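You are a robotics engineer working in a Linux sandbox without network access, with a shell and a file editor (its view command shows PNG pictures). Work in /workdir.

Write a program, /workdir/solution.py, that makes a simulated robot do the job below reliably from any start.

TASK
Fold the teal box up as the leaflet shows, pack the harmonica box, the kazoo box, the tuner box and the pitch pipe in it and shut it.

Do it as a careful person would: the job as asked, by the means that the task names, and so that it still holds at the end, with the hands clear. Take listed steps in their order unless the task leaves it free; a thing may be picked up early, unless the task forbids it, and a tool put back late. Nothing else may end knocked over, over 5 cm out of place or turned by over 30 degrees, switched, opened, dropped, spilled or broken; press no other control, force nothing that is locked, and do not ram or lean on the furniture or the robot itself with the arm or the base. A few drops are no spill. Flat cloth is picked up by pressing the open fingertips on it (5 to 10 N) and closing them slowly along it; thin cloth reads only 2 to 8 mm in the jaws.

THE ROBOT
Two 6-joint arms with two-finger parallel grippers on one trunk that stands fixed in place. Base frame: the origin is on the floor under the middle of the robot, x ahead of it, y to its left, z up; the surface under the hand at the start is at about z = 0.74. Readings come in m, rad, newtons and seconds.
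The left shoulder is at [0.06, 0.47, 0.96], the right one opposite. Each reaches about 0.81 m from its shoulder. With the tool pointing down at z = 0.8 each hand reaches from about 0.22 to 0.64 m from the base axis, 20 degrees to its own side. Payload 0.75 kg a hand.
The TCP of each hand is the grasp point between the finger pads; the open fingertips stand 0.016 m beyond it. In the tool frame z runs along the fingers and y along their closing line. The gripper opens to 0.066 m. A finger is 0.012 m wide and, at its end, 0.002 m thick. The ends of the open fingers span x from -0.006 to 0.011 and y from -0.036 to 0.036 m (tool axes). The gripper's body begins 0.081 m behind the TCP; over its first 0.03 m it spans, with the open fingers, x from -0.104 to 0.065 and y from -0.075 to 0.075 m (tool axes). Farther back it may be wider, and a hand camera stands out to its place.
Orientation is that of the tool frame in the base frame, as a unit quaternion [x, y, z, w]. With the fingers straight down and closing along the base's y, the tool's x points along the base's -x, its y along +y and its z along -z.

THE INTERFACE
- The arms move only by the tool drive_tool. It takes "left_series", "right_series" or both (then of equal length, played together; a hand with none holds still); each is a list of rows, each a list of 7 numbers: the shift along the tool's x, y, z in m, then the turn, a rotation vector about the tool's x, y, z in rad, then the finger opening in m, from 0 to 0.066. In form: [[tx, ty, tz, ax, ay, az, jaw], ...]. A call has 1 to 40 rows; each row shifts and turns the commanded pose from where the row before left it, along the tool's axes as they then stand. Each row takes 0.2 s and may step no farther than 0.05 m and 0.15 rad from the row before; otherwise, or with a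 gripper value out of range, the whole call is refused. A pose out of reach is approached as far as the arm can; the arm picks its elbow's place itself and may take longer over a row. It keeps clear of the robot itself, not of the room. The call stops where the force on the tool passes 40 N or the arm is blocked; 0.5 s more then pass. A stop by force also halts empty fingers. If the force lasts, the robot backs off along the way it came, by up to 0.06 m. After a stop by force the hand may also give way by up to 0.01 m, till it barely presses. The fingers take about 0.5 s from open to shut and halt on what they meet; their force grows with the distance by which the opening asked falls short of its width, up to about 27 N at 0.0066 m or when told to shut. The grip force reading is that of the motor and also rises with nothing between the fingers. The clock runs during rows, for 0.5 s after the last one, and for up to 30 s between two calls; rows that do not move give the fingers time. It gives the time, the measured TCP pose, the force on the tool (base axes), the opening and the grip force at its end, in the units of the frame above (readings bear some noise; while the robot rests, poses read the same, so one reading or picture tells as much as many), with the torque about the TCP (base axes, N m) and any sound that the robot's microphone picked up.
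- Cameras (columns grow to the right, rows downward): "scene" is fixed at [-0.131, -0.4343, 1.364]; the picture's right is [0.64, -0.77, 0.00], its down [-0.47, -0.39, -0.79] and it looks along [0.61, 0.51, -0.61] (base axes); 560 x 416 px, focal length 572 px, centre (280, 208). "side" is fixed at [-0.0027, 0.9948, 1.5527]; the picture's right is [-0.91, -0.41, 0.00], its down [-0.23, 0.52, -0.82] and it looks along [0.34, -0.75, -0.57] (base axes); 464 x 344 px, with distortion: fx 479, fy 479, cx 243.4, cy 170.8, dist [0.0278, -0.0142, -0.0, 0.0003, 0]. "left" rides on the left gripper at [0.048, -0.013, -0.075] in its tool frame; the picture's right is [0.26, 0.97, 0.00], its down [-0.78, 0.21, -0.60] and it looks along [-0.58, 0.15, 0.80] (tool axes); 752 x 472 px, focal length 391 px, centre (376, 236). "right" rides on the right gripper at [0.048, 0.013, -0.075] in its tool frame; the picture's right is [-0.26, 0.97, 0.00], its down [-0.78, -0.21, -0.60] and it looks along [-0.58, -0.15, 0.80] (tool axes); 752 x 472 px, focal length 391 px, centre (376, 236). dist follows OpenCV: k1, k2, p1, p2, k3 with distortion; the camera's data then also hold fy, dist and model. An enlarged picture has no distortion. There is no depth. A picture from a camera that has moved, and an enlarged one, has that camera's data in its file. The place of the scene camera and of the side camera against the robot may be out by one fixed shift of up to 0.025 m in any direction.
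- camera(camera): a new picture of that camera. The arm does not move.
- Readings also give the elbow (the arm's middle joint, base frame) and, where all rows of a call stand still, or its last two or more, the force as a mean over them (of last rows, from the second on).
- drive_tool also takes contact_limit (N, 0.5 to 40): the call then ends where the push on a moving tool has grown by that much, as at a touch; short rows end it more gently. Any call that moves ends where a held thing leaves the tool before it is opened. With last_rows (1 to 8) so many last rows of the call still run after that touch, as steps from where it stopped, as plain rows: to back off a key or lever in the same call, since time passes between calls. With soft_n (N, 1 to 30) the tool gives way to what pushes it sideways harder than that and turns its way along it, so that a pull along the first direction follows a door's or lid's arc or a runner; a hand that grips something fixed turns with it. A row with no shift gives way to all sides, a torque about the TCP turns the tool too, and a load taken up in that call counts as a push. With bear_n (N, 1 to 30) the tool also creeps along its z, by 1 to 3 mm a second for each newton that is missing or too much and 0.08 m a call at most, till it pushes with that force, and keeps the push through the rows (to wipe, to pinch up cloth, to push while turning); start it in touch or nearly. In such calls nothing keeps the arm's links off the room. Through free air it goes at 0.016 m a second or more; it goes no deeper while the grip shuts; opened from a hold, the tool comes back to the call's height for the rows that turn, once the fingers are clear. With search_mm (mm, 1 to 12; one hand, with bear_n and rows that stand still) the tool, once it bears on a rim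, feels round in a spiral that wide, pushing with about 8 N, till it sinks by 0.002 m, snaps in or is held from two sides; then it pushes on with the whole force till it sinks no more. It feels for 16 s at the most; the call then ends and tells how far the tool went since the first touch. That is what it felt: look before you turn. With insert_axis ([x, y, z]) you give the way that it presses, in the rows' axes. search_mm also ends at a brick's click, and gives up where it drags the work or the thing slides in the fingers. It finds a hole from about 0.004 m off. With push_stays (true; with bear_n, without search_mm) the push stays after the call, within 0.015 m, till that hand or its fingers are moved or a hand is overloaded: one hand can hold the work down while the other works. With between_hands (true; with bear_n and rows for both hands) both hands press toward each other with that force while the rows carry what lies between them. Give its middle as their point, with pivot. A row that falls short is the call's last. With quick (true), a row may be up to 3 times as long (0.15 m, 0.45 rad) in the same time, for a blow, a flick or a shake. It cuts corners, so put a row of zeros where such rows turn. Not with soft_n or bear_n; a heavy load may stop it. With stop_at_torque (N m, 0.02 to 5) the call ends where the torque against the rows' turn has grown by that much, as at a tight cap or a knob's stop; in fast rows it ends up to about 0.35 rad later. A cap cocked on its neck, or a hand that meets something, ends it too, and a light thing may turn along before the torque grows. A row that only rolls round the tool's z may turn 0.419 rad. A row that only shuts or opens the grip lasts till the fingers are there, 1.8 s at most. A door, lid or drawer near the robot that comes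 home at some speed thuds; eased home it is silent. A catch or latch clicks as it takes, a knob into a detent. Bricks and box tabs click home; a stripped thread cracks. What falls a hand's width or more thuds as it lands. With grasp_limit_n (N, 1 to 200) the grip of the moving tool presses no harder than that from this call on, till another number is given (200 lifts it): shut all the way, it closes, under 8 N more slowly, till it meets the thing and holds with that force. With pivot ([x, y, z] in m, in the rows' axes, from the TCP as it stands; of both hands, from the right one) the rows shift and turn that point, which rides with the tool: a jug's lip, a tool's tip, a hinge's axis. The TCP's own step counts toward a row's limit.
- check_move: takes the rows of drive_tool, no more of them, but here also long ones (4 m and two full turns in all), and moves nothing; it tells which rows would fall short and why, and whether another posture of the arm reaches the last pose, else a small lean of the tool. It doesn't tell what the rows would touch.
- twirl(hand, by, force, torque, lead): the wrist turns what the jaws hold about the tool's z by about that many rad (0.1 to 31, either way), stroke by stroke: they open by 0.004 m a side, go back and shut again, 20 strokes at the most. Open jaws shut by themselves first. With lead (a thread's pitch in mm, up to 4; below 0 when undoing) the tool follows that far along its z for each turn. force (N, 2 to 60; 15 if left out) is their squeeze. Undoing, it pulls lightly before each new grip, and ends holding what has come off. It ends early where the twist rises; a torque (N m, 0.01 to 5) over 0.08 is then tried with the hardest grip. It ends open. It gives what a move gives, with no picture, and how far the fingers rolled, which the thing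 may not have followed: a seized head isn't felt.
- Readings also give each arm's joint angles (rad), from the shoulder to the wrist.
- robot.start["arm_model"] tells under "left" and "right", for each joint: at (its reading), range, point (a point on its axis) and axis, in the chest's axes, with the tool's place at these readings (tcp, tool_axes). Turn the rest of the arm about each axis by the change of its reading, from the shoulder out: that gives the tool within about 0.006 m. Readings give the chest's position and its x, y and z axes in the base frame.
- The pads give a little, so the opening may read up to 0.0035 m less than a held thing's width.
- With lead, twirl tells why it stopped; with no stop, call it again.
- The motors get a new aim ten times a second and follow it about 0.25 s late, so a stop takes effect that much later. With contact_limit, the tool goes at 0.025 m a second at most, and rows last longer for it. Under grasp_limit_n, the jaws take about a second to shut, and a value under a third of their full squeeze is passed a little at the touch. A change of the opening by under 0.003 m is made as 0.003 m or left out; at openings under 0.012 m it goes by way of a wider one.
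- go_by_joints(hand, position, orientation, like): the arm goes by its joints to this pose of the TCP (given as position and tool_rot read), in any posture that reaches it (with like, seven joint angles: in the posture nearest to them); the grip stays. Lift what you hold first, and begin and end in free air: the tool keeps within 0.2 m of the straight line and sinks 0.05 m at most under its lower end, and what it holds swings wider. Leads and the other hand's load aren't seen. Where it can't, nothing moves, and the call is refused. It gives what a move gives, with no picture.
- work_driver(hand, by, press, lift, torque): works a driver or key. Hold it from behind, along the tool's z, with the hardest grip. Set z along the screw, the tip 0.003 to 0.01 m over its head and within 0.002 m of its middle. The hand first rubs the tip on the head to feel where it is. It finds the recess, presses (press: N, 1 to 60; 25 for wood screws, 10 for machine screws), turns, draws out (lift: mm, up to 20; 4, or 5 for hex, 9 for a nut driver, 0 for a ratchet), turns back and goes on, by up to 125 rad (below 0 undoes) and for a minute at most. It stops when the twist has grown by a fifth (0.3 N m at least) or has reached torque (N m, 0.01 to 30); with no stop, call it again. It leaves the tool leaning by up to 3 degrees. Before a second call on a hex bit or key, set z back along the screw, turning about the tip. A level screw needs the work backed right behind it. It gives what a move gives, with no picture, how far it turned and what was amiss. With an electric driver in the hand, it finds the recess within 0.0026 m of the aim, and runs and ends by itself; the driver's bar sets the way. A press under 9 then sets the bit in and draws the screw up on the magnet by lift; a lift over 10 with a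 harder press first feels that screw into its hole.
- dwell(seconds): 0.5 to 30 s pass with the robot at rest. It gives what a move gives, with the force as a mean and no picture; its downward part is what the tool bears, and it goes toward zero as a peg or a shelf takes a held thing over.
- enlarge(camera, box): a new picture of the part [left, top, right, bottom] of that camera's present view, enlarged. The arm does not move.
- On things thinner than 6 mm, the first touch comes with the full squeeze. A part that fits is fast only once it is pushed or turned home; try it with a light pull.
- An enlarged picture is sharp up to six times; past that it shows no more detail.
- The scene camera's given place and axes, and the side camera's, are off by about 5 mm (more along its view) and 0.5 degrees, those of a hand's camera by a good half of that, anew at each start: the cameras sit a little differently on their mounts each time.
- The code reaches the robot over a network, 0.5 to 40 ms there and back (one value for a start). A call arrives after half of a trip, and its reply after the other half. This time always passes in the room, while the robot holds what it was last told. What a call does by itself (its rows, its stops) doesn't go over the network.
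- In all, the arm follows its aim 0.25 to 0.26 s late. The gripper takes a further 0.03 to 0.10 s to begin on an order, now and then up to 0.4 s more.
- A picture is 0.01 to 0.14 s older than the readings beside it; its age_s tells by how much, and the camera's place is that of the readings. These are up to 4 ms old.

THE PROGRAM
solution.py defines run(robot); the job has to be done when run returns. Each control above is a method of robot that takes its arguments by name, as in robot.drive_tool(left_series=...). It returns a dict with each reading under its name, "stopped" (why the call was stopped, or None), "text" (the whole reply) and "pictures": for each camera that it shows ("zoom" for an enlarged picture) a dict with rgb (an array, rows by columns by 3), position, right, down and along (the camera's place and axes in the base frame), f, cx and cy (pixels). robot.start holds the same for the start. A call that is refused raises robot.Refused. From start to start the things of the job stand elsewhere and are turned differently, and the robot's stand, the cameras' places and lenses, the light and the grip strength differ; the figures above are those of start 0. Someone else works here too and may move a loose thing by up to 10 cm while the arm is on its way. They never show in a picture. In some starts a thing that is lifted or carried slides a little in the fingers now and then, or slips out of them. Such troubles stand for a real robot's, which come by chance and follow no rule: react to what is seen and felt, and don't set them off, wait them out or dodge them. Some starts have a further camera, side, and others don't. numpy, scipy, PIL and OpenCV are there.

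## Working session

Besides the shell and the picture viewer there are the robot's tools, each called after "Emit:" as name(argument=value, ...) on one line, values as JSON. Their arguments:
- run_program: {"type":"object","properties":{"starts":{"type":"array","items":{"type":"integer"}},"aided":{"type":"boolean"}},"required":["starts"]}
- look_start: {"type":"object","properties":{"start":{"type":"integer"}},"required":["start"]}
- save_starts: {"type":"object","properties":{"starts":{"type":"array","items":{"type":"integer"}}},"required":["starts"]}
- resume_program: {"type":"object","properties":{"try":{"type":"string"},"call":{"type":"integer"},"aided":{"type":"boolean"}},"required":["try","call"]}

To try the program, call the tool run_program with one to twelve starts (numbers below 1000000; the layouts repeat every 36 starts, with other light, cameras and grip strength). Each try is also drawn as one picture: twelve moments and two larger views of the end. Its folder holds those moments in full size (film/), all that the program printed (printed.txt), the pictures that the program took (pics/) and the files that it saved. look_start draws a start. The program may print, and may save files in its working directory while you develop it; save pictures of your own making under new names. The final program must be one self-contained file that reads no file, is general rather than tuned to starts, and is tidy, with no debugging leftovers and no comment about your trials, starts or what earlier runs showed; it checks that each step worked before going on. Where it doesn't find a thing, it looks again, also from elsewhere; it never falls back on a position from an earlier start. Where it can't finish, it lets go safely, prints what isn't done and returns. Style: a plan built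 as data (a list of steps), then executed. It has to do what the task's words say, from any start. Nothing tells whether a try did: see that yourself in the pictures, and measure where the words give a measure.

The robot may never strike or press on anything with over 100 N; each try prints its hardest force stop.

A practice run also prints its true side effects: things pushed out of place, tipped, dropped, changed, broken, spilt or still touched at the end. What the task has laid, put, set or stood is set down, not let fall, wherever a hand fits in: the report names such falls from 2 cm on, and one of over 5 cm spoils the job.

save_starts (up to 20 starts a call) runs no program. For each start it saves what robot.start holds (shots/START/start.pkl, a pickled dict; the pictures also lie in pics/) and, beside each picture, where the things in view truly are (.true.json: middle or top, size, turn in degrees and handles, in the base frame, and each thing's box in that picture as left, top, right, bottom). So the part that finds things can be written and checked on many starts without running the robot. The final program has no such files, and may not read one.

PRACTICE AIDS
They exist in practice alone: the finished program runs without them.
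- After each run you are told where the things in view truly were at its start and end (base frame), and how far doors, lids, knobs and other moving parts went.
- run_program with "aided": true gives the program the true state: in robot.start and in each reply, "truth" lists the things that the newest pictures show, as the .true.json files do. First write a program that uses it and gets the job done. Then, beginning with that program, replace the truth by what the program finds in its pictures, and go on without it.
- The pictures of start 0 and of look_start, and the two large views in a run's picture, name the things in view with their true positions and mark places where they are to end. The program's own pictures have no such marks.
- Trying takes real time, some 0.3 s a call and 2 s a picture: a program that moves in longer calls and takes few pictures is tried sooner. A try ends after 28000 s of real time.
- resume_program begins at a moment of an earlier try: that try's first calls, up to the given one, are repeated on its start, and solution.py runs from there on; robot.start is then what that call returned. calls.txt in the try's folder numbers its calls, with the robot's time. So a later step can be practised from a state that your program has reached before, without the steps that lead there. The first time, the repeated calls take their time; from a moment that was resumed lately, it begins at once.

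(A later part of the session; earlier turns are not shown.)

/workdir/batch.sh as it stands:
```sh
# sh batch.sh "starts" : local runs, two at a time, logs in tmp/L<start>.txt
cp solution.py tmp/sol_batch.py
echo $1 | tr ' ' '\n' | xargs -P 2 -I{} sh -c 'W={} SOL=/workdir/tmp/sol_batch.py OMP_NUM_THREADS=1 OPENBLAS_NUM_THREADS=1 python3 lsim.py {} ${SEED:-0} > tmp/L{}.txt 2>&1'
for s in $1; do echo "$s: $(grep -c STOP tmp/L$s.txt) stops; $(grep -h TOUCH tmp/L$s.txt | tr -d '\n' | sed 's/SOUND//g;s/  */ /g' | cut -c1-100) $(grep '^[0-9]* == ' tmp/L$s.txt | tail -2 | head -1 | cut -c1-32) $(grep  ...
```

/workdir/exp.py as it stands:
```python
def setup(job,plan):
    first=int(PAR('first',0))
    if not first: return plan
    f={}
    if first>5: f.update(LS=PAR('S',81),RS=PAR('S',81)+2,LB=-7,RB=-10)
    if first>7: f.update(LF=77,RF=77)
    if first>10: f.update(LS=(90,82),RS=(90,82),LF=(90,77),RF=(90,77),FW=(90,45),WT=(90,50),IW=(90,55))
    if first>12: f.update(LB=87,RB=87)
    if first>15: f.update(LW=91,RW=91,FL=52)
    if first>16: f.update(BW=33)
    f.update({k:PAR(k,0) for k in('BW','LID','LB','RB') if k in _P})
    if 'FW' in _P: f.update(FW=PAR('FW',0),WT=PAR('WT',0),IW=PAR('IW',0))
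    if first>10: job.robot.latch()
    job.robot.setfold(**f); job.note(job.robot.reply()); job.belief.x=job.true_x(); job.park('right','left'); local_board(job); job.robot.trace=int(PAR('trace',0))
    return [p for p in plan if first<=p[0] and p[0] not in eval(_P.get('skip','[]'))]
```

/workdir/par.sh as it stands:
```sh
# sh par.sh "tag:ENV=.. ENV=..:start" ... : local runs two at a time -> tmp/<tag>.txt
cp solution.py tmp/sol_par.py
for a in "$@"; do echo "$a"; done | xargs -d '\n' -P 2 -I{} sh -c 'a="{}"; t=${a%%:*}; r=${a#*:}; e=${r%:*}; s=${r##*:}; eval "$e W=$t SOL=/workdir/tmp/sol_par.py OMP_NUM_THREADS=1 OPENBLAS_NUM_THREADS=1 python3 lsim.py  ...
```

```bash
cd /workdir && CFG="var=0.02 IW=1.03" sh batch.sh "10 12"; grep -h "TROUBLE" tmp/L10.txt tmp/L12.txt | cut -c1-200; sh par.sh "a:PAR='first=6 last=6' BOX='(0.305,0.22,-3)' CFG='var=0':7" "b:PAR='first=17 last=17' BOX='(0.30,0.12,-10)' CFG='var=0':7"; cut -c1-140 tmp/a.txt | head -20; cut -c1-140 tmp/b.txt | head -20
```

```text
10: 4 stops;  1068 == 22 shut the lid box 361, 
12: 9 stops;  TOUCH rightcam/wall top t1061 [[0.34, 0.42, 0.98], [0.29, 0.2, 0.77]] TOUCH leftd405/rightd405 t110 1143 == 22 shut the lid box 334, 
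1094 TROUBLE pack:1787 | find_good:1699 | gaze:832 | go:841 Failed('the right arm was stopped on its way')
1110 TROUBLE inspect:848 | gaze:832 | go:841 Failed('the left arm was stopped on its way')
board at [ 0.417 -0.154] -18.0 err [0. 0.] 0.0
14 == 6 turn the left front ear in box 304,220,-3 LS=81 RS=83 LB=-7 RB=-10 
    place [0.375 0.195] 0 cost 4 slack [15]
18 look1 l 102/102 | LS=81~0.1 sd5.1
23   bears left z 3.4 push 12 F [-1.  1. 23.]
30 look2 l 115/115 box 367,220,-1 | LS=81~0.1 sd4.3
41 look3 l 122/122 box 373,195,0 | LS=81~0.3 sd3.8
43 look4 l 168/168 | LF=-0~0.3 LS=81~0.2 sd2.4
54   bears right z 4.6 push 10 F [-1. -1. 21.]
72   swung LS=78 LF=145 gap 2.1
90 look5 l 161/161 LS=81 LF=78 | LF=78~0.6 LS=81~0.4 sd2.4
93 == END box 372,195,0 LS=81 RS=83 LF=78 LB=-7 RB=-10 
left [0. 0. 0. 0. 0. 0. 0. 0. 0. 0. 0. 0.]
right [0. 0. 0. 0. 0. 0. 0. 0. 0. 0. 0. 0.]
sim 93s real 8s
   SOUND CLICK
board at [ 0.417 -0.154] -18.0 err [0. 0.] 0.0
14 == 17 pack the harmonica box box 300,120,-10 LS=90 RS=90 FW=88 BW=30 LF=90 RF=90 LB=87 RB=87 WT=75 IW=95 FL=52 LW=91 RW=91 
    place [0.36 0.09] -20 cost 0 slack [55, 53, 59, 108]
18 look1 l 183/183 IW=92 | LS=90~0.1 sd4.7
24   bears WT=79 IW=88 left z 53.0 push 12 F [-1.  2. 22.]
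33 look2 l 139/139 box 359,121,-3 IW=85 | LS=90~0.1 sd4.1
44 look3 l 175/175 box 358,91,-20 | LS=89~0.3 sd3.7
47 look4 l 204/204 |  sd3.4
61   gripped tilt 17 gap 33.0 grip 27
66 look8 l 191/191 |  sd3.5
74 == END box 359,90,-19 LS=89 RS=89 FW=88 BW=30 LF=90 RF=90 LB=87 RB=87 WT=81 IW=84 FL=52 LW=91 RW=91 
left [0. 0. 0. 0. 0. 0. 0. 0. 0. 0. 0. 0.]
right [0. 0. 0. 0. 0. 0. 0. 0. 0. 0. 0. 0.]
sim 74s real 6s
```

```bash
cd /workdir && wc -l core.py see.py job.py dev.py exp.py && grep -n "TROUBLE\|TOUCH\|FAILED\|== END" tmp/L12.txt | head -50
```

```text
  286 core.py
  362 see.py
 1248 job.py
  102 dev.py
   15 exp.py
 2013 total
202:   SOUND TOUCH rightcam/wall top t1061 [[0.34, 0.42, 0.98], [0.29, 0.2, 0.77]]
211:1094 TROUBLE pack:1787 | find_good:1699 | gaze:832 | go:841 Failed('the right arm was stopped on its way')
216:   SOUND TOUCH leftd405/rightd405 t1108 [[0.26, 0.27, 0.95], [0.28, 0.15, 0.9]]
219:1110 TROUBLE inspect:848 | gaze:832 | go:841 Failed('the left arm was stopped on its way')
241:1209 == END box 335,177,-12 LS=90 RS=90 FW=89 BW=87 LF=90 RF=90 LB=90 RB=90 WT=79 IW=100 LID=94 FL=85 LW=90 RW=91 
```

```bash
cd /workdir && cat core.py
```

```text
import re

import numpy as np
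from scipy.spatial.transform import Rotation as Rot

HANDS = ('left', 'right')
UP = np.array([0.0, 0.0, 1.0])
DOWN = np.diag([-1.0, 1.0, -1.0])
OPEN = 0.066
JOINTS = [0, 1, 3, 4, 5, 6]


def turn(v):
    v = np.asarray(v, float)
    a = np.sqrt(v @ v)
    if a < 1e-12:
        return np.eye(3)
    x, y, z = v / a
    K = np.array([[0, -z, y], [z, 0, -x], [-y, x, 0]])
    return np.eye(3) + np.sin(a) * K + (1 - np.cos(a)) * K @ K


def turn_of(R):
    return Rot.from_matrix(R).as_rotvec()


def unit(v):
    v = np.asarray(v, float)
    return v / np.linalg.norm(v)


def Rx(deg):
    return turn([np.radians(deg), 0, 0])


def Ry(deg):
    return turn([0, np.radians(deg), 0])


def Rz(deg):
    return turn([0, 0, np.radians(deg)])


def halves(row):
    shift, spin = np.array(row[:3]) / 2, np.array(row[3:6]) / 2
    return [[float(x) for x in np.r_[t, spin, row[6]]] for t in (shift, turn(spin).T @ shift)]


class Unreachable(Exception):
    pass


class Arm:
    """Kinematics of one arm, and the aims that bring it to a pose in spite of its friction."""
    GIVE = np.array([6.5, 3.6, 4.2, 15, 15, 50]) / 1000
    MAX_REACH = 0.596

    def __init__(self, name, start):
        model, chest = start['arm_model'][name], np.array(start['chest position'])
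        self.name = name
        self.q0 = np.array(model['at'])[JOINTS]
        self.points = np.array(model['point'])[JOINTS] + chest
        self.axes = np.array([unit(model['axis'][j]) for j in JOINTS])
        self.limits = np.array(model['range'])[JOINTS]
        self.p0 = np.array(model['tcp']) + chest
        self.R0 = Rot.from_matrix(np.array(model['tool_axes']).T).as_matrix()
        self.shoulder = self.points[1]
        elbow = self.chain(np.array([0, self.limits[1, 1] - 0.04, 0, 0, 0, 0]))[3][2] - self.shoulder
        self.lowest_elbow = np.array([np.hypot(*elbow[:2]), elbow[2]])
        self.forearm = np.linalg.norm(self.points[4] - self.points[2])
        self.offset = np.zeros(6)
        self.q = self.q0.copy()
        self.goal = self.q0.copy()
        self.aim = self.fk(self.q0)
        self.sense = np.zeros(6)
        self.trim = np.zeros(6)
        self.push = np.zeros(3)
        self.jaw = self.jaw_sent = OPEN
        self.lost = False

    def chain(self, q):
        R, t, axes, points = np.eye(3), np.zeros(3), [], []
        for axis, point, angle in zip(self.axes, self.points, q - self.q0):
            axes.append(R @ axis)
            points.append(R @ point + t)
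            r = turn(axis * angle)
            t, R = t + R @ (point - r @ point), R @ r
        return R @ self.p0 + t, R @ self.R0, np.array(axes), np.array(points)

    def fk(self, q):
        return self.chain(q)[:2]

    def jacobian(self, q):
        p, R, axes, points = self.chain(q)
        return p, R, np.vstack([np.cross(axes, p - points).T, axes.T])

    def ik(self, p, R, q):
        if np.linalg.norm(p - 0.2 * R[:, 2] - self.shoulder) > self.MAX_REACH:
            raise Unreachable('%s arm: too far' % self.name)
        q = np.array(q, float)
        for _ in range(60):
            p1, R1, J = self.jacobian(q)
            e = np.r_[p - p1, turn_of(R @ R1.T)]
            if np.abs(e).max() < 2e-5:
                if (q < self.limits[:, 0] + 0.04).any() or (q > self.limits[:, 1] - 0.04).any():
                    raise Unreachable('%s arm: joint at its end %s' % (self.name, q.round(2)))
                return q
            d = np.linalg.solve(J.T @ J + 1e-6 * np.eye(6), J.T @ e)
            q += d * min(1, 0.3 / np.abs(d).max())
        raise Unreachable('%s arm: no posture' % self.name)

    def slack(self, wrist):
        """How much farther than this point the wrist could go."""
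        d = wrist - self.shoulder
        d, elbow = np.array([np.hypot(*d[:2]), d[2]]), self.lowest_elbow
        far = self.MAX_REACH - np.hypot(*d)
        return min(far, self.forearm - np.hypot(*(d - elbow))) if d[1] * elbow[0] < elbow[1] * d[0] else far

    def posture(self, p, R):
        """Joint angles for a pose, elbow up and wrist unflipped."""
        d = (p - 0.2 * R[:, 2] - self.shoulder)[:2]
        heading = np.arctan2(d[1], d[0])
        seed = np.array([heading, 0.4, 1.2, 0, 1.5, 0])
        twist = Rot.from_matrix(self.fk(seed)[1].T @ R).as_quat()
        seed[5] = (2 * np.arctan2(twist[2], twist[3]) * np.sign(self.axes[5] @ self.R0[:, 2]) + np.pi) % (2 * np.pi) - np.pi
        return self.ik(p, R, seed) - self.offset

    def pose(self):
        return self.fk(self.q + self.offset)

    def target(self):
        return self.fk(self.goal + self.offset)

    def lag(self, q):
        """Middle and half width of the band in which each joint comes to rest beside its aim."""
        p, R, axes, points = self.chain(q)
        masses = [(0.8, 0.3 * points[1] + 0.7 * points[2]), (0.9, points[3]), (0.7, p - 0.11 * R[:, 2])]
        load = sum(9.81 * m * np.linalg.norm((c - self.shoulder)[:2]) for m, c in masses)
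        half = 0.00205 * load
        return np.array([0, 0.004 + half, 0.008, 0, 0, 0]), np.array([0.002, half, 0.008, 0.003, 0.004, 0.0035])

    def row(self, q, jaw, push):
        """The row that takes the joints on to q while the tool pushes with the force push."""
        self.sense = np.clip(self.sense + (q - self.goal) / 0.002, -1, 1)
        self.goal, self.jaw, self.push = q, jaw, push
        middle, half = self.lag(q)
        torque = self.jacobian(q)[2][:3].T @ push
        sense = self.sense.copy()
        sense[1:3] += (np.sign(torque) - sense)[1:3] * np.clip(-push[2] / 8, 0, 1)
        aim = q - middle + half * sense + self.trim + self.GIVE * torque
        (p0, R0), (p1, R1) = self.aim, self.fk(aim)
        self.aim = p1, R1
        if abs(jaw - self.jaw_sent) >= 0.003 or jaw in (0, OPEN):
            self.jaw_sent = jaw
        return [float(x) for x in np.r_[R0.T @ (p1 - p0), turn_of(R0.T @ R1), self.jaw_sent]]


class Rig:
    def __init__(self, robot):
        self.robot = robot
        self.arm = {h: Arm(h, robot.start) for h in HANDS}
        self.clicks = 0
        self.note(robot.start)

    def note(self, reply):
        if 'clock' in reply:
            self.last = reply
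            self.clicks += sum(line.count('click') for line in reply['text'].splitlines() if line.startswith('heard'))
            for h, arm in self.arm.items():
                arm.q = np.array(reply[h + '_joint angles'])[JOINTS]
        return reply

    def sync(self, hand):
        """Go by the joints to where the hand is, which makes the commanded pose known again."""
        arm = self.arm[hand]
        p, R = arm.fk(arm.q)
        try:
            self.note(self.robot.go_by_joints(hand=hand, position=p.tolist(), orientation=Rot.from_matrix(R).as_quat().tolist(),
                                              like=np.insert(arm.q, 2, 0.0).tolist()))
        except self.robot.Refused:
            arm.goal, arm.lost = arm.q.copy(), True
            return
        arm.aim, arm.goal, arm.trim, arm.push, arm.lost = (p, R), arm.q.copy(), np.zeros(6), np.zeros(3), False

    def path(self, hand, marks, step=0.025):
        """Joint rows through marks, each (position, rotation, jaw, push); None keeps a value."""
        arm = self.arm[hand]
        (p0, R0), jaw0, push0, q, rows = arm.target(), arm.jaw, arm.push, arm.goal, []
        for mark in marks:
            mark = tuple(mark) + (None,) * (5 - len(mark))
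            p, R, jaw, push, pace = (a if m is None else m for m, a in zip(mark, (p0, R0, jaw0, push0, step)))
            p, push, w = np.asarray(p, float), np.asarray(push, float), turn_of(R @ R0.T)
            n = max(1, int(np.ceil(max(np.linalg.norm(p - p0) / pace, np.linalg.norm(w) / min(0.1 if pace < 0.03 else 0.14, pace * 10),
                                       np.linalg.norm(push - push0) / 6))))
            for k in range(n):
                swing = np.abs(arm.ik(p0 + (p - p0) * (k + 1) / n, turn(w * (k + 1) / n) @ R0, q + arm.offset) - arm.offset - q).max()
                for u in np.linspace(k, k + 1, 2 + int(swing / 0.22))[1:] / n:
                    q = arm.ik(p0 + (p - p0) * u, turn(w * u) @ R0, q + arm.offset) - arm.offset
                    rows.append((q, jaw0 + (jaw - jaw0) * u, push0 + (push - push0) * u))
            p0, R0, jaw0, push0 = p, R, jaw, push
        return rows

    def play(self, paths, holding=False, **options):
        """Send rows to the hands; gives the reason if they were stopped."""
        n = max(len(rows) for rows in paths.values())
        done = 0
        while done < n:
            before = {h: dict(vars(self.arm[h])) for h in paths}
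            series, sent = {h + '_series': [] for h in paths}, []
            while done < n and len(sent) < 39:
                rows = {h: self.arm[h].row(*way[min(done, len(way) - 1)]) for h, way in paths.items()}
                long = any(np.linalg.norm(r[:3]) > 0.049 or np.linalg.norm(r[3:6]) > 0.149 for r in rows.values())
                for h, r in rows.items():
                    series[h + '_series'] += halves(r) if long else [r]
                done += 1
                sent += [done] * (1 + long)
            verdict = self.robot.check_move(**series)['text']
            if 'short' in verdict:
                for h in paths:
                    vars(self.arm[h]).update(before[h])
                raise Unreachable(verdict)
            stopped = self.note(self.robot.drive_tool(**series, **options))['stopped']
            if stopped:
                self.take_up([h for h in HANDS if h in paths or h + ' hand' in stopped])
                row = re.search(r'in row (\d+)', stopped)
                if holding or 'held thing' not in stopped or not row:
                    return stopped
                done = sent[int(row.group(1)) - 1]

    def take_up(self, halted):
        """A stop takes the aims of both hands back to where they are; one that was only pressing is made to press again."""
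        for hand in halted:
            arm = self.arm[hand]
            arm.aim = arm.fk(arm.q - arm.lag(arm.q)[0])
            arm.goal, arm.trim, arm.push, arm.lost = arm.q.copy(), np.zeros(6), np.zeros(3), True
        for hand in set(HANDS) - set(halted):
            arm = self.arm[hand]
            arm.aim = arm.fk(arm.q)
            if arm.push.any():
                self.play({hand: [(arm.goal, arm.jaw, arm.push)]})

    def move(self, hand, *marks, step=0.025, **options):
        return self.play({hand: self.path(hand, marks, step)}, **options)

    def travel(self, hand, mark, slower=1, **options):
        """Go through free air, joint by joint, to a mark."""
        arm = self.arm[hand]
        if arm.lost:
            self.sync(hand)
        q0, q1 = arm.goal, arm.posture(*mark[:2])
        way = [arm.fk(q0 + (q1 - q0) * u) for u in np.linspace(0, 1, 11)]
        n = 1 + int(10 * max(max(np.linalg.norm(b[0] - a[0]) / 0.035, np.linalg.norm(turn_of(b[1] @ a[1].T)) / 0.11)
                             for a, b in zip(way, way[1:])))
        n = max(n, 1 + int(np.abs(q1 - q0)[1:3].max() / 0.06)) * slower
        floor, rows = min(way[0][0][2], way[-1][0][2]), []
        for u in np.arange(1, n + 1) / n:
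            q = q0 + (q1 - q0) * u
            p, R = arm.fk(q)
            rows.append((arm.ik(np.r_[p[:2], floor], R, q) if p[2] < floor - 0.001 else q, mark[2], np.zeros(3)))
        return self.play({hand: rows}, **options)

    def both(self, left, right, step=0.025):
        return self.play({'left': self.path('left', left, step), 'right': self.path('right', right, step)})

    def freeze(self, hand, push):
        """Leave a hand where it has got to, held there mostly by the friction of its joints."""
        arm = self.arm[hand]
        arm.goal, arm.sense, arm.trim = arm.q.copy(), np.zeros(6), np.zeros(6)
        self.play({hand: [(arm.goal, arm.jaw, -push * UP)]})

    def settle(self, hand, tolerance=0.0012, tries=4):
        """Trim the aim till the free hand stands where it was sent."""
        arm = self.arm[hand]
        goal = arm.goal.copy()
        for _ in range(tries):
            miss = arm.target()[0] - arm.pose()[0]
            if np.linalg.norm(miss) < tolerance:
                break
            d = goal - arm.q
            d[:3] = np.linalg.solve(arm.jacobian(arm.q)[2][:3, :3], miss)
            d[3:] = 0
            middle, half = arm.lag(goal)
            onward = np.where(np.abs(d) > 0.0012, np.sign(d), arm.sense)
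            arm.trim = np.clip(arm.trim + np.where(onward * arm.sense > 0, 0.9, 0.6) * d, -0.02, 0.02)
            arm.sense = onward
            self.play({hand: [(goal, arm.jaw, arm.push)]})
```

```bash
cd /workdir && sed -n 1,430p job.py
```

```text
PARK = {'left': ([0.30, 0.42, 1.0], DOWN, OPEN), 'right': ([0.31, -0.28, 0.95], DOWN, 0.0)}
SIDE = {-1: 'left ', 1: 'right '}
STILL = (None, None, None, np.zeros(3))


class Failed(Exception):
    pass


def sin(deg):
    return np.sin(np.radians(deg))


def cos(deg):
    return np.cos(np.radians(deg))


def atan2(y, x):
    return np.degrees(np.arctan2(y, x))


def between(keys, n):
    keys = np.array(keys, float)
    return [k0 + u * (k1 - k0) for k0, k1 in zip(keys, keys[1:]) for u in np.arange(1, n + 1) / n]


def rest_after(angle):
    """Where a crease comes to rest that was bent to an angle."""
    return max(0.0, 0.595 * (angle - 14.5))


def tcp(P, R, finger=0, gap=0):
    """The TCP that brings a fingertip (-1, 1, or 0 for their middle) to P."""
    return P - R @ [0.002, finger * gap / 2, 0.016]


class Frame:
    """A place on the table; coordinates in it are in mm, its yaw in degrees."""

    def __init__(self, p, yaw, z=TABLE):
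        self.p, self.yaw, self.R = np.array([p[0], p[1], z]), yaw, Rz(yaw)

    def at(self, x, y, z=0):
        return self.p + self.R @ np.array([x, y, z]) / 1000

    def all(self, points):
        return self.p + np.asarray(points) @ self.R.T / 1000

    def local(self, p):
        return (p - self.p) @ self.R * 1000

    def sub(self, x, y, yaw):
        return Frame(self.at(x, y), self.yaw + yaw, self.p[2])

    def solid(self, width, length, height):
        return np.array([self.at(x * width / 2, y * length / 2, z * height) for x in (-1, 1) for y in (-1, 1) for z in (0, 1)])


class Job(Rig):
    """The robot together with what it has seen."""

    def __init__(self, robot):
        super().__init__(robot)
        self.belief = Belief()
        self.gain = {name: even_gain(picture['rgb']) for name, picture in robot.start['pictures'].items()}
        self.first = {name: self.view_in(robot.start, name) for name in self.gain}
        self.board, self.edge, self.goods, self.cleared = None, None, {}, []

    @property
    def box(self):
        x, y, yaw = self.belief.x[Belief.PLACE]
        return Frame((x, y), np.degrees(yaw))

    def angle(self, crease):
        return np.degrees(self.belief.x[Belief.index(crease)].sum())

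    def expect(self, state):
        """Take creases to stand at angles, each given with its spread."""
        for crease, (angle, spread) in state.items():
            self.belief.expect(crease, np.radians(angle), np.radians(spread))

    def expect_box(self, frame, spread):
        self.belief.reset(Belief.PLACE, [*frame.p[:2], np.radians(frame.yaw)], spread * np.array([1, 1, 7]))

    def gap(self, hand):
        return 1000 * self.last[hand + '_finger_gap']

    def tip(self, hand, finger=0):
        p, R = self.arm[hand].pose()
        return p - tcp(0, R, finger, self.gap(hand) / 1000)

    def too_high(self, hand):
        """How far (mm) a hand stands above where it was sent."""
        return 1000 * (self.arm[hand].pose()[0] - self.arm[hand].target()[0])[2]

    def view_in(self, reply, camera):
        view = View(reply['pictures'][camera], self.gain[camera])
        if camera in HANDS:
            view.ride(np.array(reply[camera + '_position']), Rot.from_quat(reply[camera + '_tool_rot']).as_matrix(),
                      reply[camera + '_finger_gap'])
            view.joints = np.array(reply[camera + '_joint angles'])[JOINTS]
            self.belief.place_camera(view, self.arm[camera], self.belief.x)
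            view.hide(*self.arm[HANDS[camera == 'left']].pose())
        return view

    def view(self, camera):
        self.note(self.robot.dwell(seconds=0.5))
        return self.view_in({**self.last, **self.note(self.robot.camera(camera=camera))}, camera)

    def fixed_views(self):
        return [self.view(camera) for camera in self.gain if camera not in HANDS]

    def stir(self, shift=0.003):
        """Allow for what a push may have done to the box and to the panels that stand free."""
        raised = np.abs(self.belief.x[Belief.ANGLES]) > 0.08
        free = [raised[hangs_on(crease)].any() for crease in CREASES]
        self.belief.loosen(Belief.PLACE, shift * np.array([1, 1, 7]))
        self.belief.loosen(Belief.ANGLES, np.where(free, 0.025, 0.003))

    def look(self, hand, *creases):
        """Fit the box to a picture of a hand's camera; tells whether it shows the box and those creases."""
        belief, arm, view = self.belief, self.arm[hand], self.view(hand)
        unsure = {crease: (np.radians(self.angle(crease)), belief.spread(crease)) for crease in SEEN_CREASES if belief.unsure(crease)}
        fit = belief.fit(view, arm, belief.x, 30)
        for crease in dict.fromkeys([*creases, *unsure]):
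            if not fit.shows(crease, 5 * (crease in unsure)) and (crease in creases or fit.own(crease).size > 10):
                turned = np.eye(len(belief.x))[Belief.index(crease)].mean(0)
                start = fit.x if fit.good else belief.x
                others = [belief.fit(view, arm, start + np.radians(by) * turned, 15) for by in (-75, -50, -30, -14, 14, 30, 50)]
                fit = max([fit] + others, key=lambda f: f.merit)
        self.shown = view, fit  #D
        unseen = [crease for crease in {*creases, *unsure} if not (fit.good and fit.shows(crease, 5 * (crease in unsure)))]
        if fit.good:
            belief.accept(fit)
            for h in HANDS:
                self.arm[h].offset = belief.x[Belief.ARM[h]][:6]
        for crease in unseen:
            belief.expect(crease, *unsure.get(crease, (np.radians(self.angle(crease)), 0.2)))
        return fit.good and not set(unseen) & set(creases)

    def tell(self, hand, spot, height, *states):
        """Take on that one of several states of the creases which a new picture bears out best."""
        self.gaze(hand, self.box.at(*spot), height)
        view, merits = self.view(hand), []
        for state in states:
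            self.expect(state)
            merits.append(self.belief.fit(view, self.arm[hand], self.belief.x, 30).merit)
        log('    tell', merits)  #D
        self.expect(states[np.argmax(merits)])

    def spot_box(self, views, radius, turns):
        """Place the box roughly by its teal area."""
        box = self.box
        shift, yaw, merit = match(views, self.belief.solids(self.belief.x), teal_score, box.at(0, 0, 3), radius,
                                  np.arange(-turns, turns + 1, 4), 0.006)
        log('spot box', shift, yaw, merit)  #D
        if merit > 0.1:
            self.expect_box(Frame(box.p + shift, box.yaw + yaw), 0.02)
        return merit > 0.1

    def can(self, hand, marks, spare=0.008):
        """Whether a hand reaches all marks with something to spare."""
        arm = self.arm[hand]
        try:
            return all(arm.slack(p - 0.2 * R[:, 2]) > spare and arm.posture(p, R) is not None for p, R, *_ in marks)
        except Unreachable:
            return False

    def heading(self, hand, P):
        d = P - self.arm[hand].shoulder
        return atan2(d[1], d[0])

    def gaze(self, hand, P, height, heading=None, tilt=0):
        """Bring the open fingertips to a height (mm) from which the camera looks at P."""
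        seat, axes = self.first[hand].mount
        natural = self.heading(hand, P)
        heading = natural if heading is None else heading
        for lean in range(0, 46, 5):
            R = Rz(natural) @ Ry(-lean) @ Rz(heading - natural) @ Ry(-tilt) @ DOWN
            along, above = R @ axes[:, 2], R @ (seat - [0, 0, 0.016])
            eye = P + along * (TABLE + height / 1000 + above[2] - P[2]) / min(along[2], -0.25)
            mark = eye - R @ seat, R, OPEN
            if self.can(hand, [mark], 0.02):
                return self.go(hand, mark)
        raise Unreachable('no place to look from')

    def go(self, hand, mark):
        arm = self.arm[hand]
        if self.travel(hand, mark) or np.linalg.norm(arm.pose()[0] - mark[0]) > 0.015:
            log('    astray', hand, 1000 * (arm.pose()[0] - mark[0]))  #D
            arm.lost = True
            if self.travel(hand, mark, 4, contact_limit=20):
                raise Failed('the %s arm was stopped on its way' % hand)

    def inspect(self, hand, spot, *creases, height=85, heading=None):
        """Look at a spot of the box till the box and those creases are seen, from elsewhere if need be."""
        for more, aside in ((0, 0), (60, 35), (130, -35), (60, 0)):
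            P = self.box.at(*spot)
            try:
                self.gaze(hand, P, height + more, aside + (self.heading(hand, P) if heading is None else self.box.yaw + heading))
            except Unreachable as trouble:
                log('    cannot look', repr(trouble)[:200])  #D
                continue
            if self.look(hand, *creases):
                return
            if more > 100:
                self.spot_box([self.view(hand)] + self.fixed_views(), 0.15, 40)
        raise Failed('cannot make out the ' + (' and '.join(creases) or 'box'))

    def bear(self, hand, on, z, push, above=50):
        """Set the fingertips down at about a height and press; on(z, push, pace) gives the marks. Gives the height felt."""
        self.go(hand, on(z + above))
        self.move(hand, on(z + 8))
        self.settle(hand)
        self.move(hand, on(z, 0, 0.004), on(z, 8))
        z += np.clip(self.too_high(hand), -4, 6)
        for share in (1, 0.8, 0.6):
            if not self.move(hand, on(z, share * push)):
                self.state('  bears', '%s z %.1f push %.0f F %s' % (hand, z, share * push, np.round(self.last[hand + '_ft_force'])))  #D
                return z
        raise Failed('the %s hand cannot press there' % hand)

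    def rise(self, hand, by=0.07):
        arm = self.arm[hand]
        if arm.lost:
            arm.goal = arm.q.copy()
        p, R = arm.target()
        wrist = p + by * UP - 0.2 * R[:, 2]
        try:
            self.move(hand, STILL, (p + by * UP + max(0, 0.002 - arm.slack(wrist)) * unit(arm.shoulder - wrist),))
        except Unreachable:
            shoulder = np.eye(6)[1] * by / arm.jacobian(arm.goal)[2][2, 1]
            self.play({hand: [(arm.goal + u * shoulder, arm.jaw, np.zeros(3)) for u in np.linspace(0, 1, 8)]})

    def park(self, *hands):
        for hand in hands:
            self.go(hand, PARK[hand])


# ---- finding things ----

def find_blank(job):
    job.expect_box(Frame((0.44, 0.18), 0), 0.1)
    if not job.spot_box(job.first.values(), 0.25, 76):
        job.park('right', 'left')
        if not job.spot_box([job.view(hand) for hand in HANDS] + job.fixed_views(), 0.35, 76):
            raise Failed('no blank in view')


SURVEY = {'left': [((0, -60), 190, 0, 0), ((40, -110), 140, 50, -10), ((-40, 130), 170, 115, 0), ((-90, -60), 130, -50, -10),
                   ((-60, 100), 130, -110, 0), ((0, -120), 100, 0, 20)],
          'right': [((0, -90), 190, 0, 10), ((60, -130), 140, -55, 0), ((-60, -130), 140, 55, 0), ((0, -150), 90, 0, 25),
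                    ((-60, -140), 130, 100, 0)]}


def calibrate(job, hand):
    """See the blank from several sides, which shows where it lies and where the hand truly is."""
    job.park(*(other for other in HANDS if other != hand))
    seen = 0
    for spot, height, aside, tilt in SURVEY[hand]:
        P = job.box.at(*spot)
        try:
            job.gaze(hand, P, height, job.heading(hand, P) + aside, tilt)
        except Unreachable:
            log('unreachable view', spot)  #D
            continue
        seen += job.look(hand) or (job.spot_box([job.view(hand)], 0.15, 20) and job.look(hand))
    if seen < 3:
        raise Failed('the %s camera does not find the blank' % hand)


def find_board(job):
    def place(views, board, radius, yaws, cell):
        shift, yaw, merit = match(views, [board.solid(300, 130, 8)], board_score, board.at(0, 0, 8), radius, yaws, cell)
        log('board', shift, yaw, merit)  #D
        if merit < 0.1:
            raise Failed('no board in view')
        return Frame(board.p + shift, board.yaw + yaw)
    board = place(list(job.first.values()) + job.fixed_views(), Frame((0.46, -0.14), 0), 0.2, np.arange(-90, 90, 6), 0.006)
    views = []
    for x in (-70, 70):
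        job.gaze('right', board.at(x, 0), 190, tilt=-5)
        views.append(job.view('right'))
    job.board = place(views, board, 0.06, np.arange(-14, 15, 2), 0.003)
    job.park('right')
    job.edge = min(job.board.solid(300, 130, 8)[:, 0].min(), job.box.all(footprint(job))[:, 0].min())
    job.report_board()  #D


# ---- moving the box ----

def prod(job, hand, P, z, push=0, pace=None):
    """The shut fingertips over a point, leaning as much as the reach asks."""
    far = np.linalg.norm((P - job.arm[hand].shoulder)[:2])
    R = Rz(job.heading(hand, P)) @ Ry(-np.degrees(np.arcsin(np.clip((far - 0.57) / 0.2, 0, 0.68)))) @ DOWN
    return tcp(P + UP * z / 1000, R), R, 0, -push * UP, pace


def hold(job, hand, P, push, z=4):
    job.bear(hand, lambda *how: prod(job, hand, P, *how), z, push, 66)


def slide(job, goal):
    """Press on the floor of the box, or on its wall top once there is one, and draw it along."""
    box = job.box
    y, z = (-72.5, 52) if front_is_shut(job) else (0, 4)
    hold(job, 'left', box.at(0, y), 12, z)
    drag = 6 * unit(goal.p - box.p + 1e-9) - 12 * UP
    job.move('left', *[(*prod(job, 'left', P, z)[:3], drag) for P in between([box.at(0, y), goal.at(0, y)], 11)])
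    job.rise('left')
    job.expect_box(goal, 0.012)


def overlap(job, points, longer=0):
    """How deep (mm) points reach into the board; below 0 it is their distance from it."""
    return (np.array([150 + longer, 65]) - np.abs(job.board.local(points)[:, :2])).min(1).max()


def footprint(job):
    poses = unfold(np.zeros(3), job.belief.x[Belief.ANGLES])[0]
    return 1000 * np.vstack([piece.points[::6] @ poses[piece.panel][0].T + poses[piece.panel][1] for piece in PIECES])


def best_place(job, wish, wrists, room=(), turns=range(-15, 16, 5), spare=20, nearest=0.325):
    """The place near a wished one where the box is clear of the rest and the wrists get to their points of it."""
    points = np.vstack([footprint(job), *room])
    near, beyond = min(0.2, job.edge), job.board.p[1] + 0.685
    longer = 22 * (job.angle('lid flap') > 20)

    def cost(F):
        spots = F.all(points)
        tight = max(0, spare - 1000 * min(job.arm[hand].slack(F.at(*point)) for hand, point in wrists))
        outside = max(0, near - spots[:, 0].min()) + max(0, spots[:, 1].max() - beyond)
        return (1000 * np.linalg.norm(F.p - wish.p) + 2.5 * abs(F.yaw - wish.yaw) + 0.25 * tight ** 2
                + 30 * max(0, overlap(job, spots, longer) + 10) + 2000 * outside)
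    best = min((Frame(wish.p[:2] + [x, y], wish.yaw + yaw) for x in np.arange(-0.1, 0.025, 0.01)
                if wish.p[0] + x > max(nearest, job.edge + 0.055) or x > 0.015
                for y in np.arange(-0.04, 0.15, 0.005) for yaw in turns), key=cost)
    log('    place', best.p[:2], best.yaw, 'cost %.0f' % cost(best), 'slack', [int(1000 * job.arm[h].slack(best.at(*p))) for h, p in wrists])  #D
    return best


def draw_near(job):
    """Slide the blank by the least way that brings its near side within easy reach and clear of the robot's trunk."""
    wrists = [('left', (85, 0, 180))]
    for _ in range(3):
        job.inspect('left', (0, -60), height=130)
        box = job.box
        nearest = 0.203 + 0.187 * cos(box.yaw) + 0.022 * abs(sin(box.yaw))
        if job.arm['left'].slack(box.at(*wrists[0][1])) > 0.016 and box.p[0] > nearest:
            return
        wish = Frame((max(box.p[0], nearest + 0.013), box.p[1]), box.yaw)
        slide(job, best_place(job, wish, wrists, turns=[0], spare=42, nearest=nearest + 0.012))
    raise Failed('the blank does not slide')


def carry(job, wish, wrists, room=(), leeway=0):
    """Take the box by its near side and set it at the best place near a wished one, unless it is there."""
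    def on(F, r, gap, lift=0):
        fork = side_fork(job, -1, F)
        u, z = fork.face(angle, r)
        return fork.mark(0, u + 1.5, z + lift, angle - 90, gap)

    def clear(F):
        ways = [Frame(F.p + [0, y, 0], F.yaw) for y in np.arange(0, 0.04, 0.004)]
        return next((G for G in ways if overlap(job, G.all(points)) < -3), ways[-1])

    def there(way, turned):
        return np.linalg.norm(job.box.p - goal.p) < way and abs(job.box.yaw - goal.yaw) < turned

    goal, points = best_place(job, Frame(wish[:2], wish[2]), wrists, room), footprint(job)
    if there(leeway, 300 * leeway):
        return
    for attempt in range(5):
        job.inspect('left', (-80, 0, 20), 'left side', height=100, heading=-90)
        box, angle = job.box, max(job.angle('left side'), 80)
        if there(0.006 + 0.002 * attempt, 2.5 + attempt):
            return
        if box.p[0] - 0.2 * cos(angle) < 0.31:
            slide(job, Frame((0.37, box.p[1]), box.yaw))
            continue
        job.go('left', on(box, 75, 36))
        job.move('left', on(box, 55, 36))
        job.settle('left')
        job.move('left', on(box, 24, 36))
        job.move('left', on(box, 24, 0), on(box, 24, 0), grasp_limit_n=200)
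        way = [clear(Frame(k[:2], k[2])) for k in between([(*box.p[:2], box.yaw), (*goal.p[:2], goal.yaw)], 8)]
        job.move('left', *[on(F, 24, 0, 3) for F in [box] + way], on(goal, 24, 0), step=0.015)
        job.move('left', on(goal, 24, 36), on(goal, 24, 36), on(goal, 75, 36))
        job.stir()
        job.expect_box(goal, 0.008)
    raise Failed('the box does not stay where it is set')


# A wished place (x, y, yaw), the points of the box that the wrists must get to, and room that the fingers need (mm).
FOR_SIDE = (0.393, 0.195, 0), [('left', (150, 0, 250))], [(0, -190, 0)]
FOR_EARS = (0.375, 0.195, 0), [('left', (112, -112, 285))], [(0, -190, 0)]
FOR_FRONT = (0.375, 0.195, 0), [('right', (-98, -183, 205)), ('left', (66, -95, 300))], [(-66, -192, 0)]
FOR_LID = (0.43, 0.12, 4), [('right', (-16, -207, 216)), ('left', (135, 70, 300))]
FOR_PACKING = (0.36, 0.09, -20), [('right', point) for point in ((-46, -100, 196), (53, -116, 196), (-46, -96, 265), (-20, -152, 290))]
STILL_THERE = (*FOR_PACKING, (), 0.03)


# ---- creasing ----

TAPER = 0.079


class Fork:
    """The left hand astride a crease. The frame's x points inward, and a lean over 0 tips the wrist that way."""

    def __init__(self, job, frame, flip, length=48.5, need=1):
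        self.job, self.F, self.flip, self.length, self.need, self.stopped = job, frame, flip, length, need, False

    def mark(self, finger, u, z, lean, gap, jaw=None, push=(0, 0), pace=None):
        R = self.F.R @ Ry(lean) @ Rz(-90 * self.flip) @ DOWN
        return (tcp(self.F.at(u, 0, z), R, finger * self.flip, gap / 1000), R, np.clip(gap if jaw is None else jaw, 0, 66) / 1000,
                self.F.R @ [push[0], 0, -push[1]], pace)

    def tip(self, finger):
        return self.F.local(self.job.tip('left', finger * self.flip))[[0, 2]]

    def move(self, *marks, **options):
        return self.job.move('left', *marks, **options)

    @staticmethod
    def face(angle, r):
        """A point of the panel's outer face."""
        return np.array([-r * cos(angle) - 1.5 * sin(angle), 1.5 + r * sin(angle) - 1.5 * cos(angle)])
```

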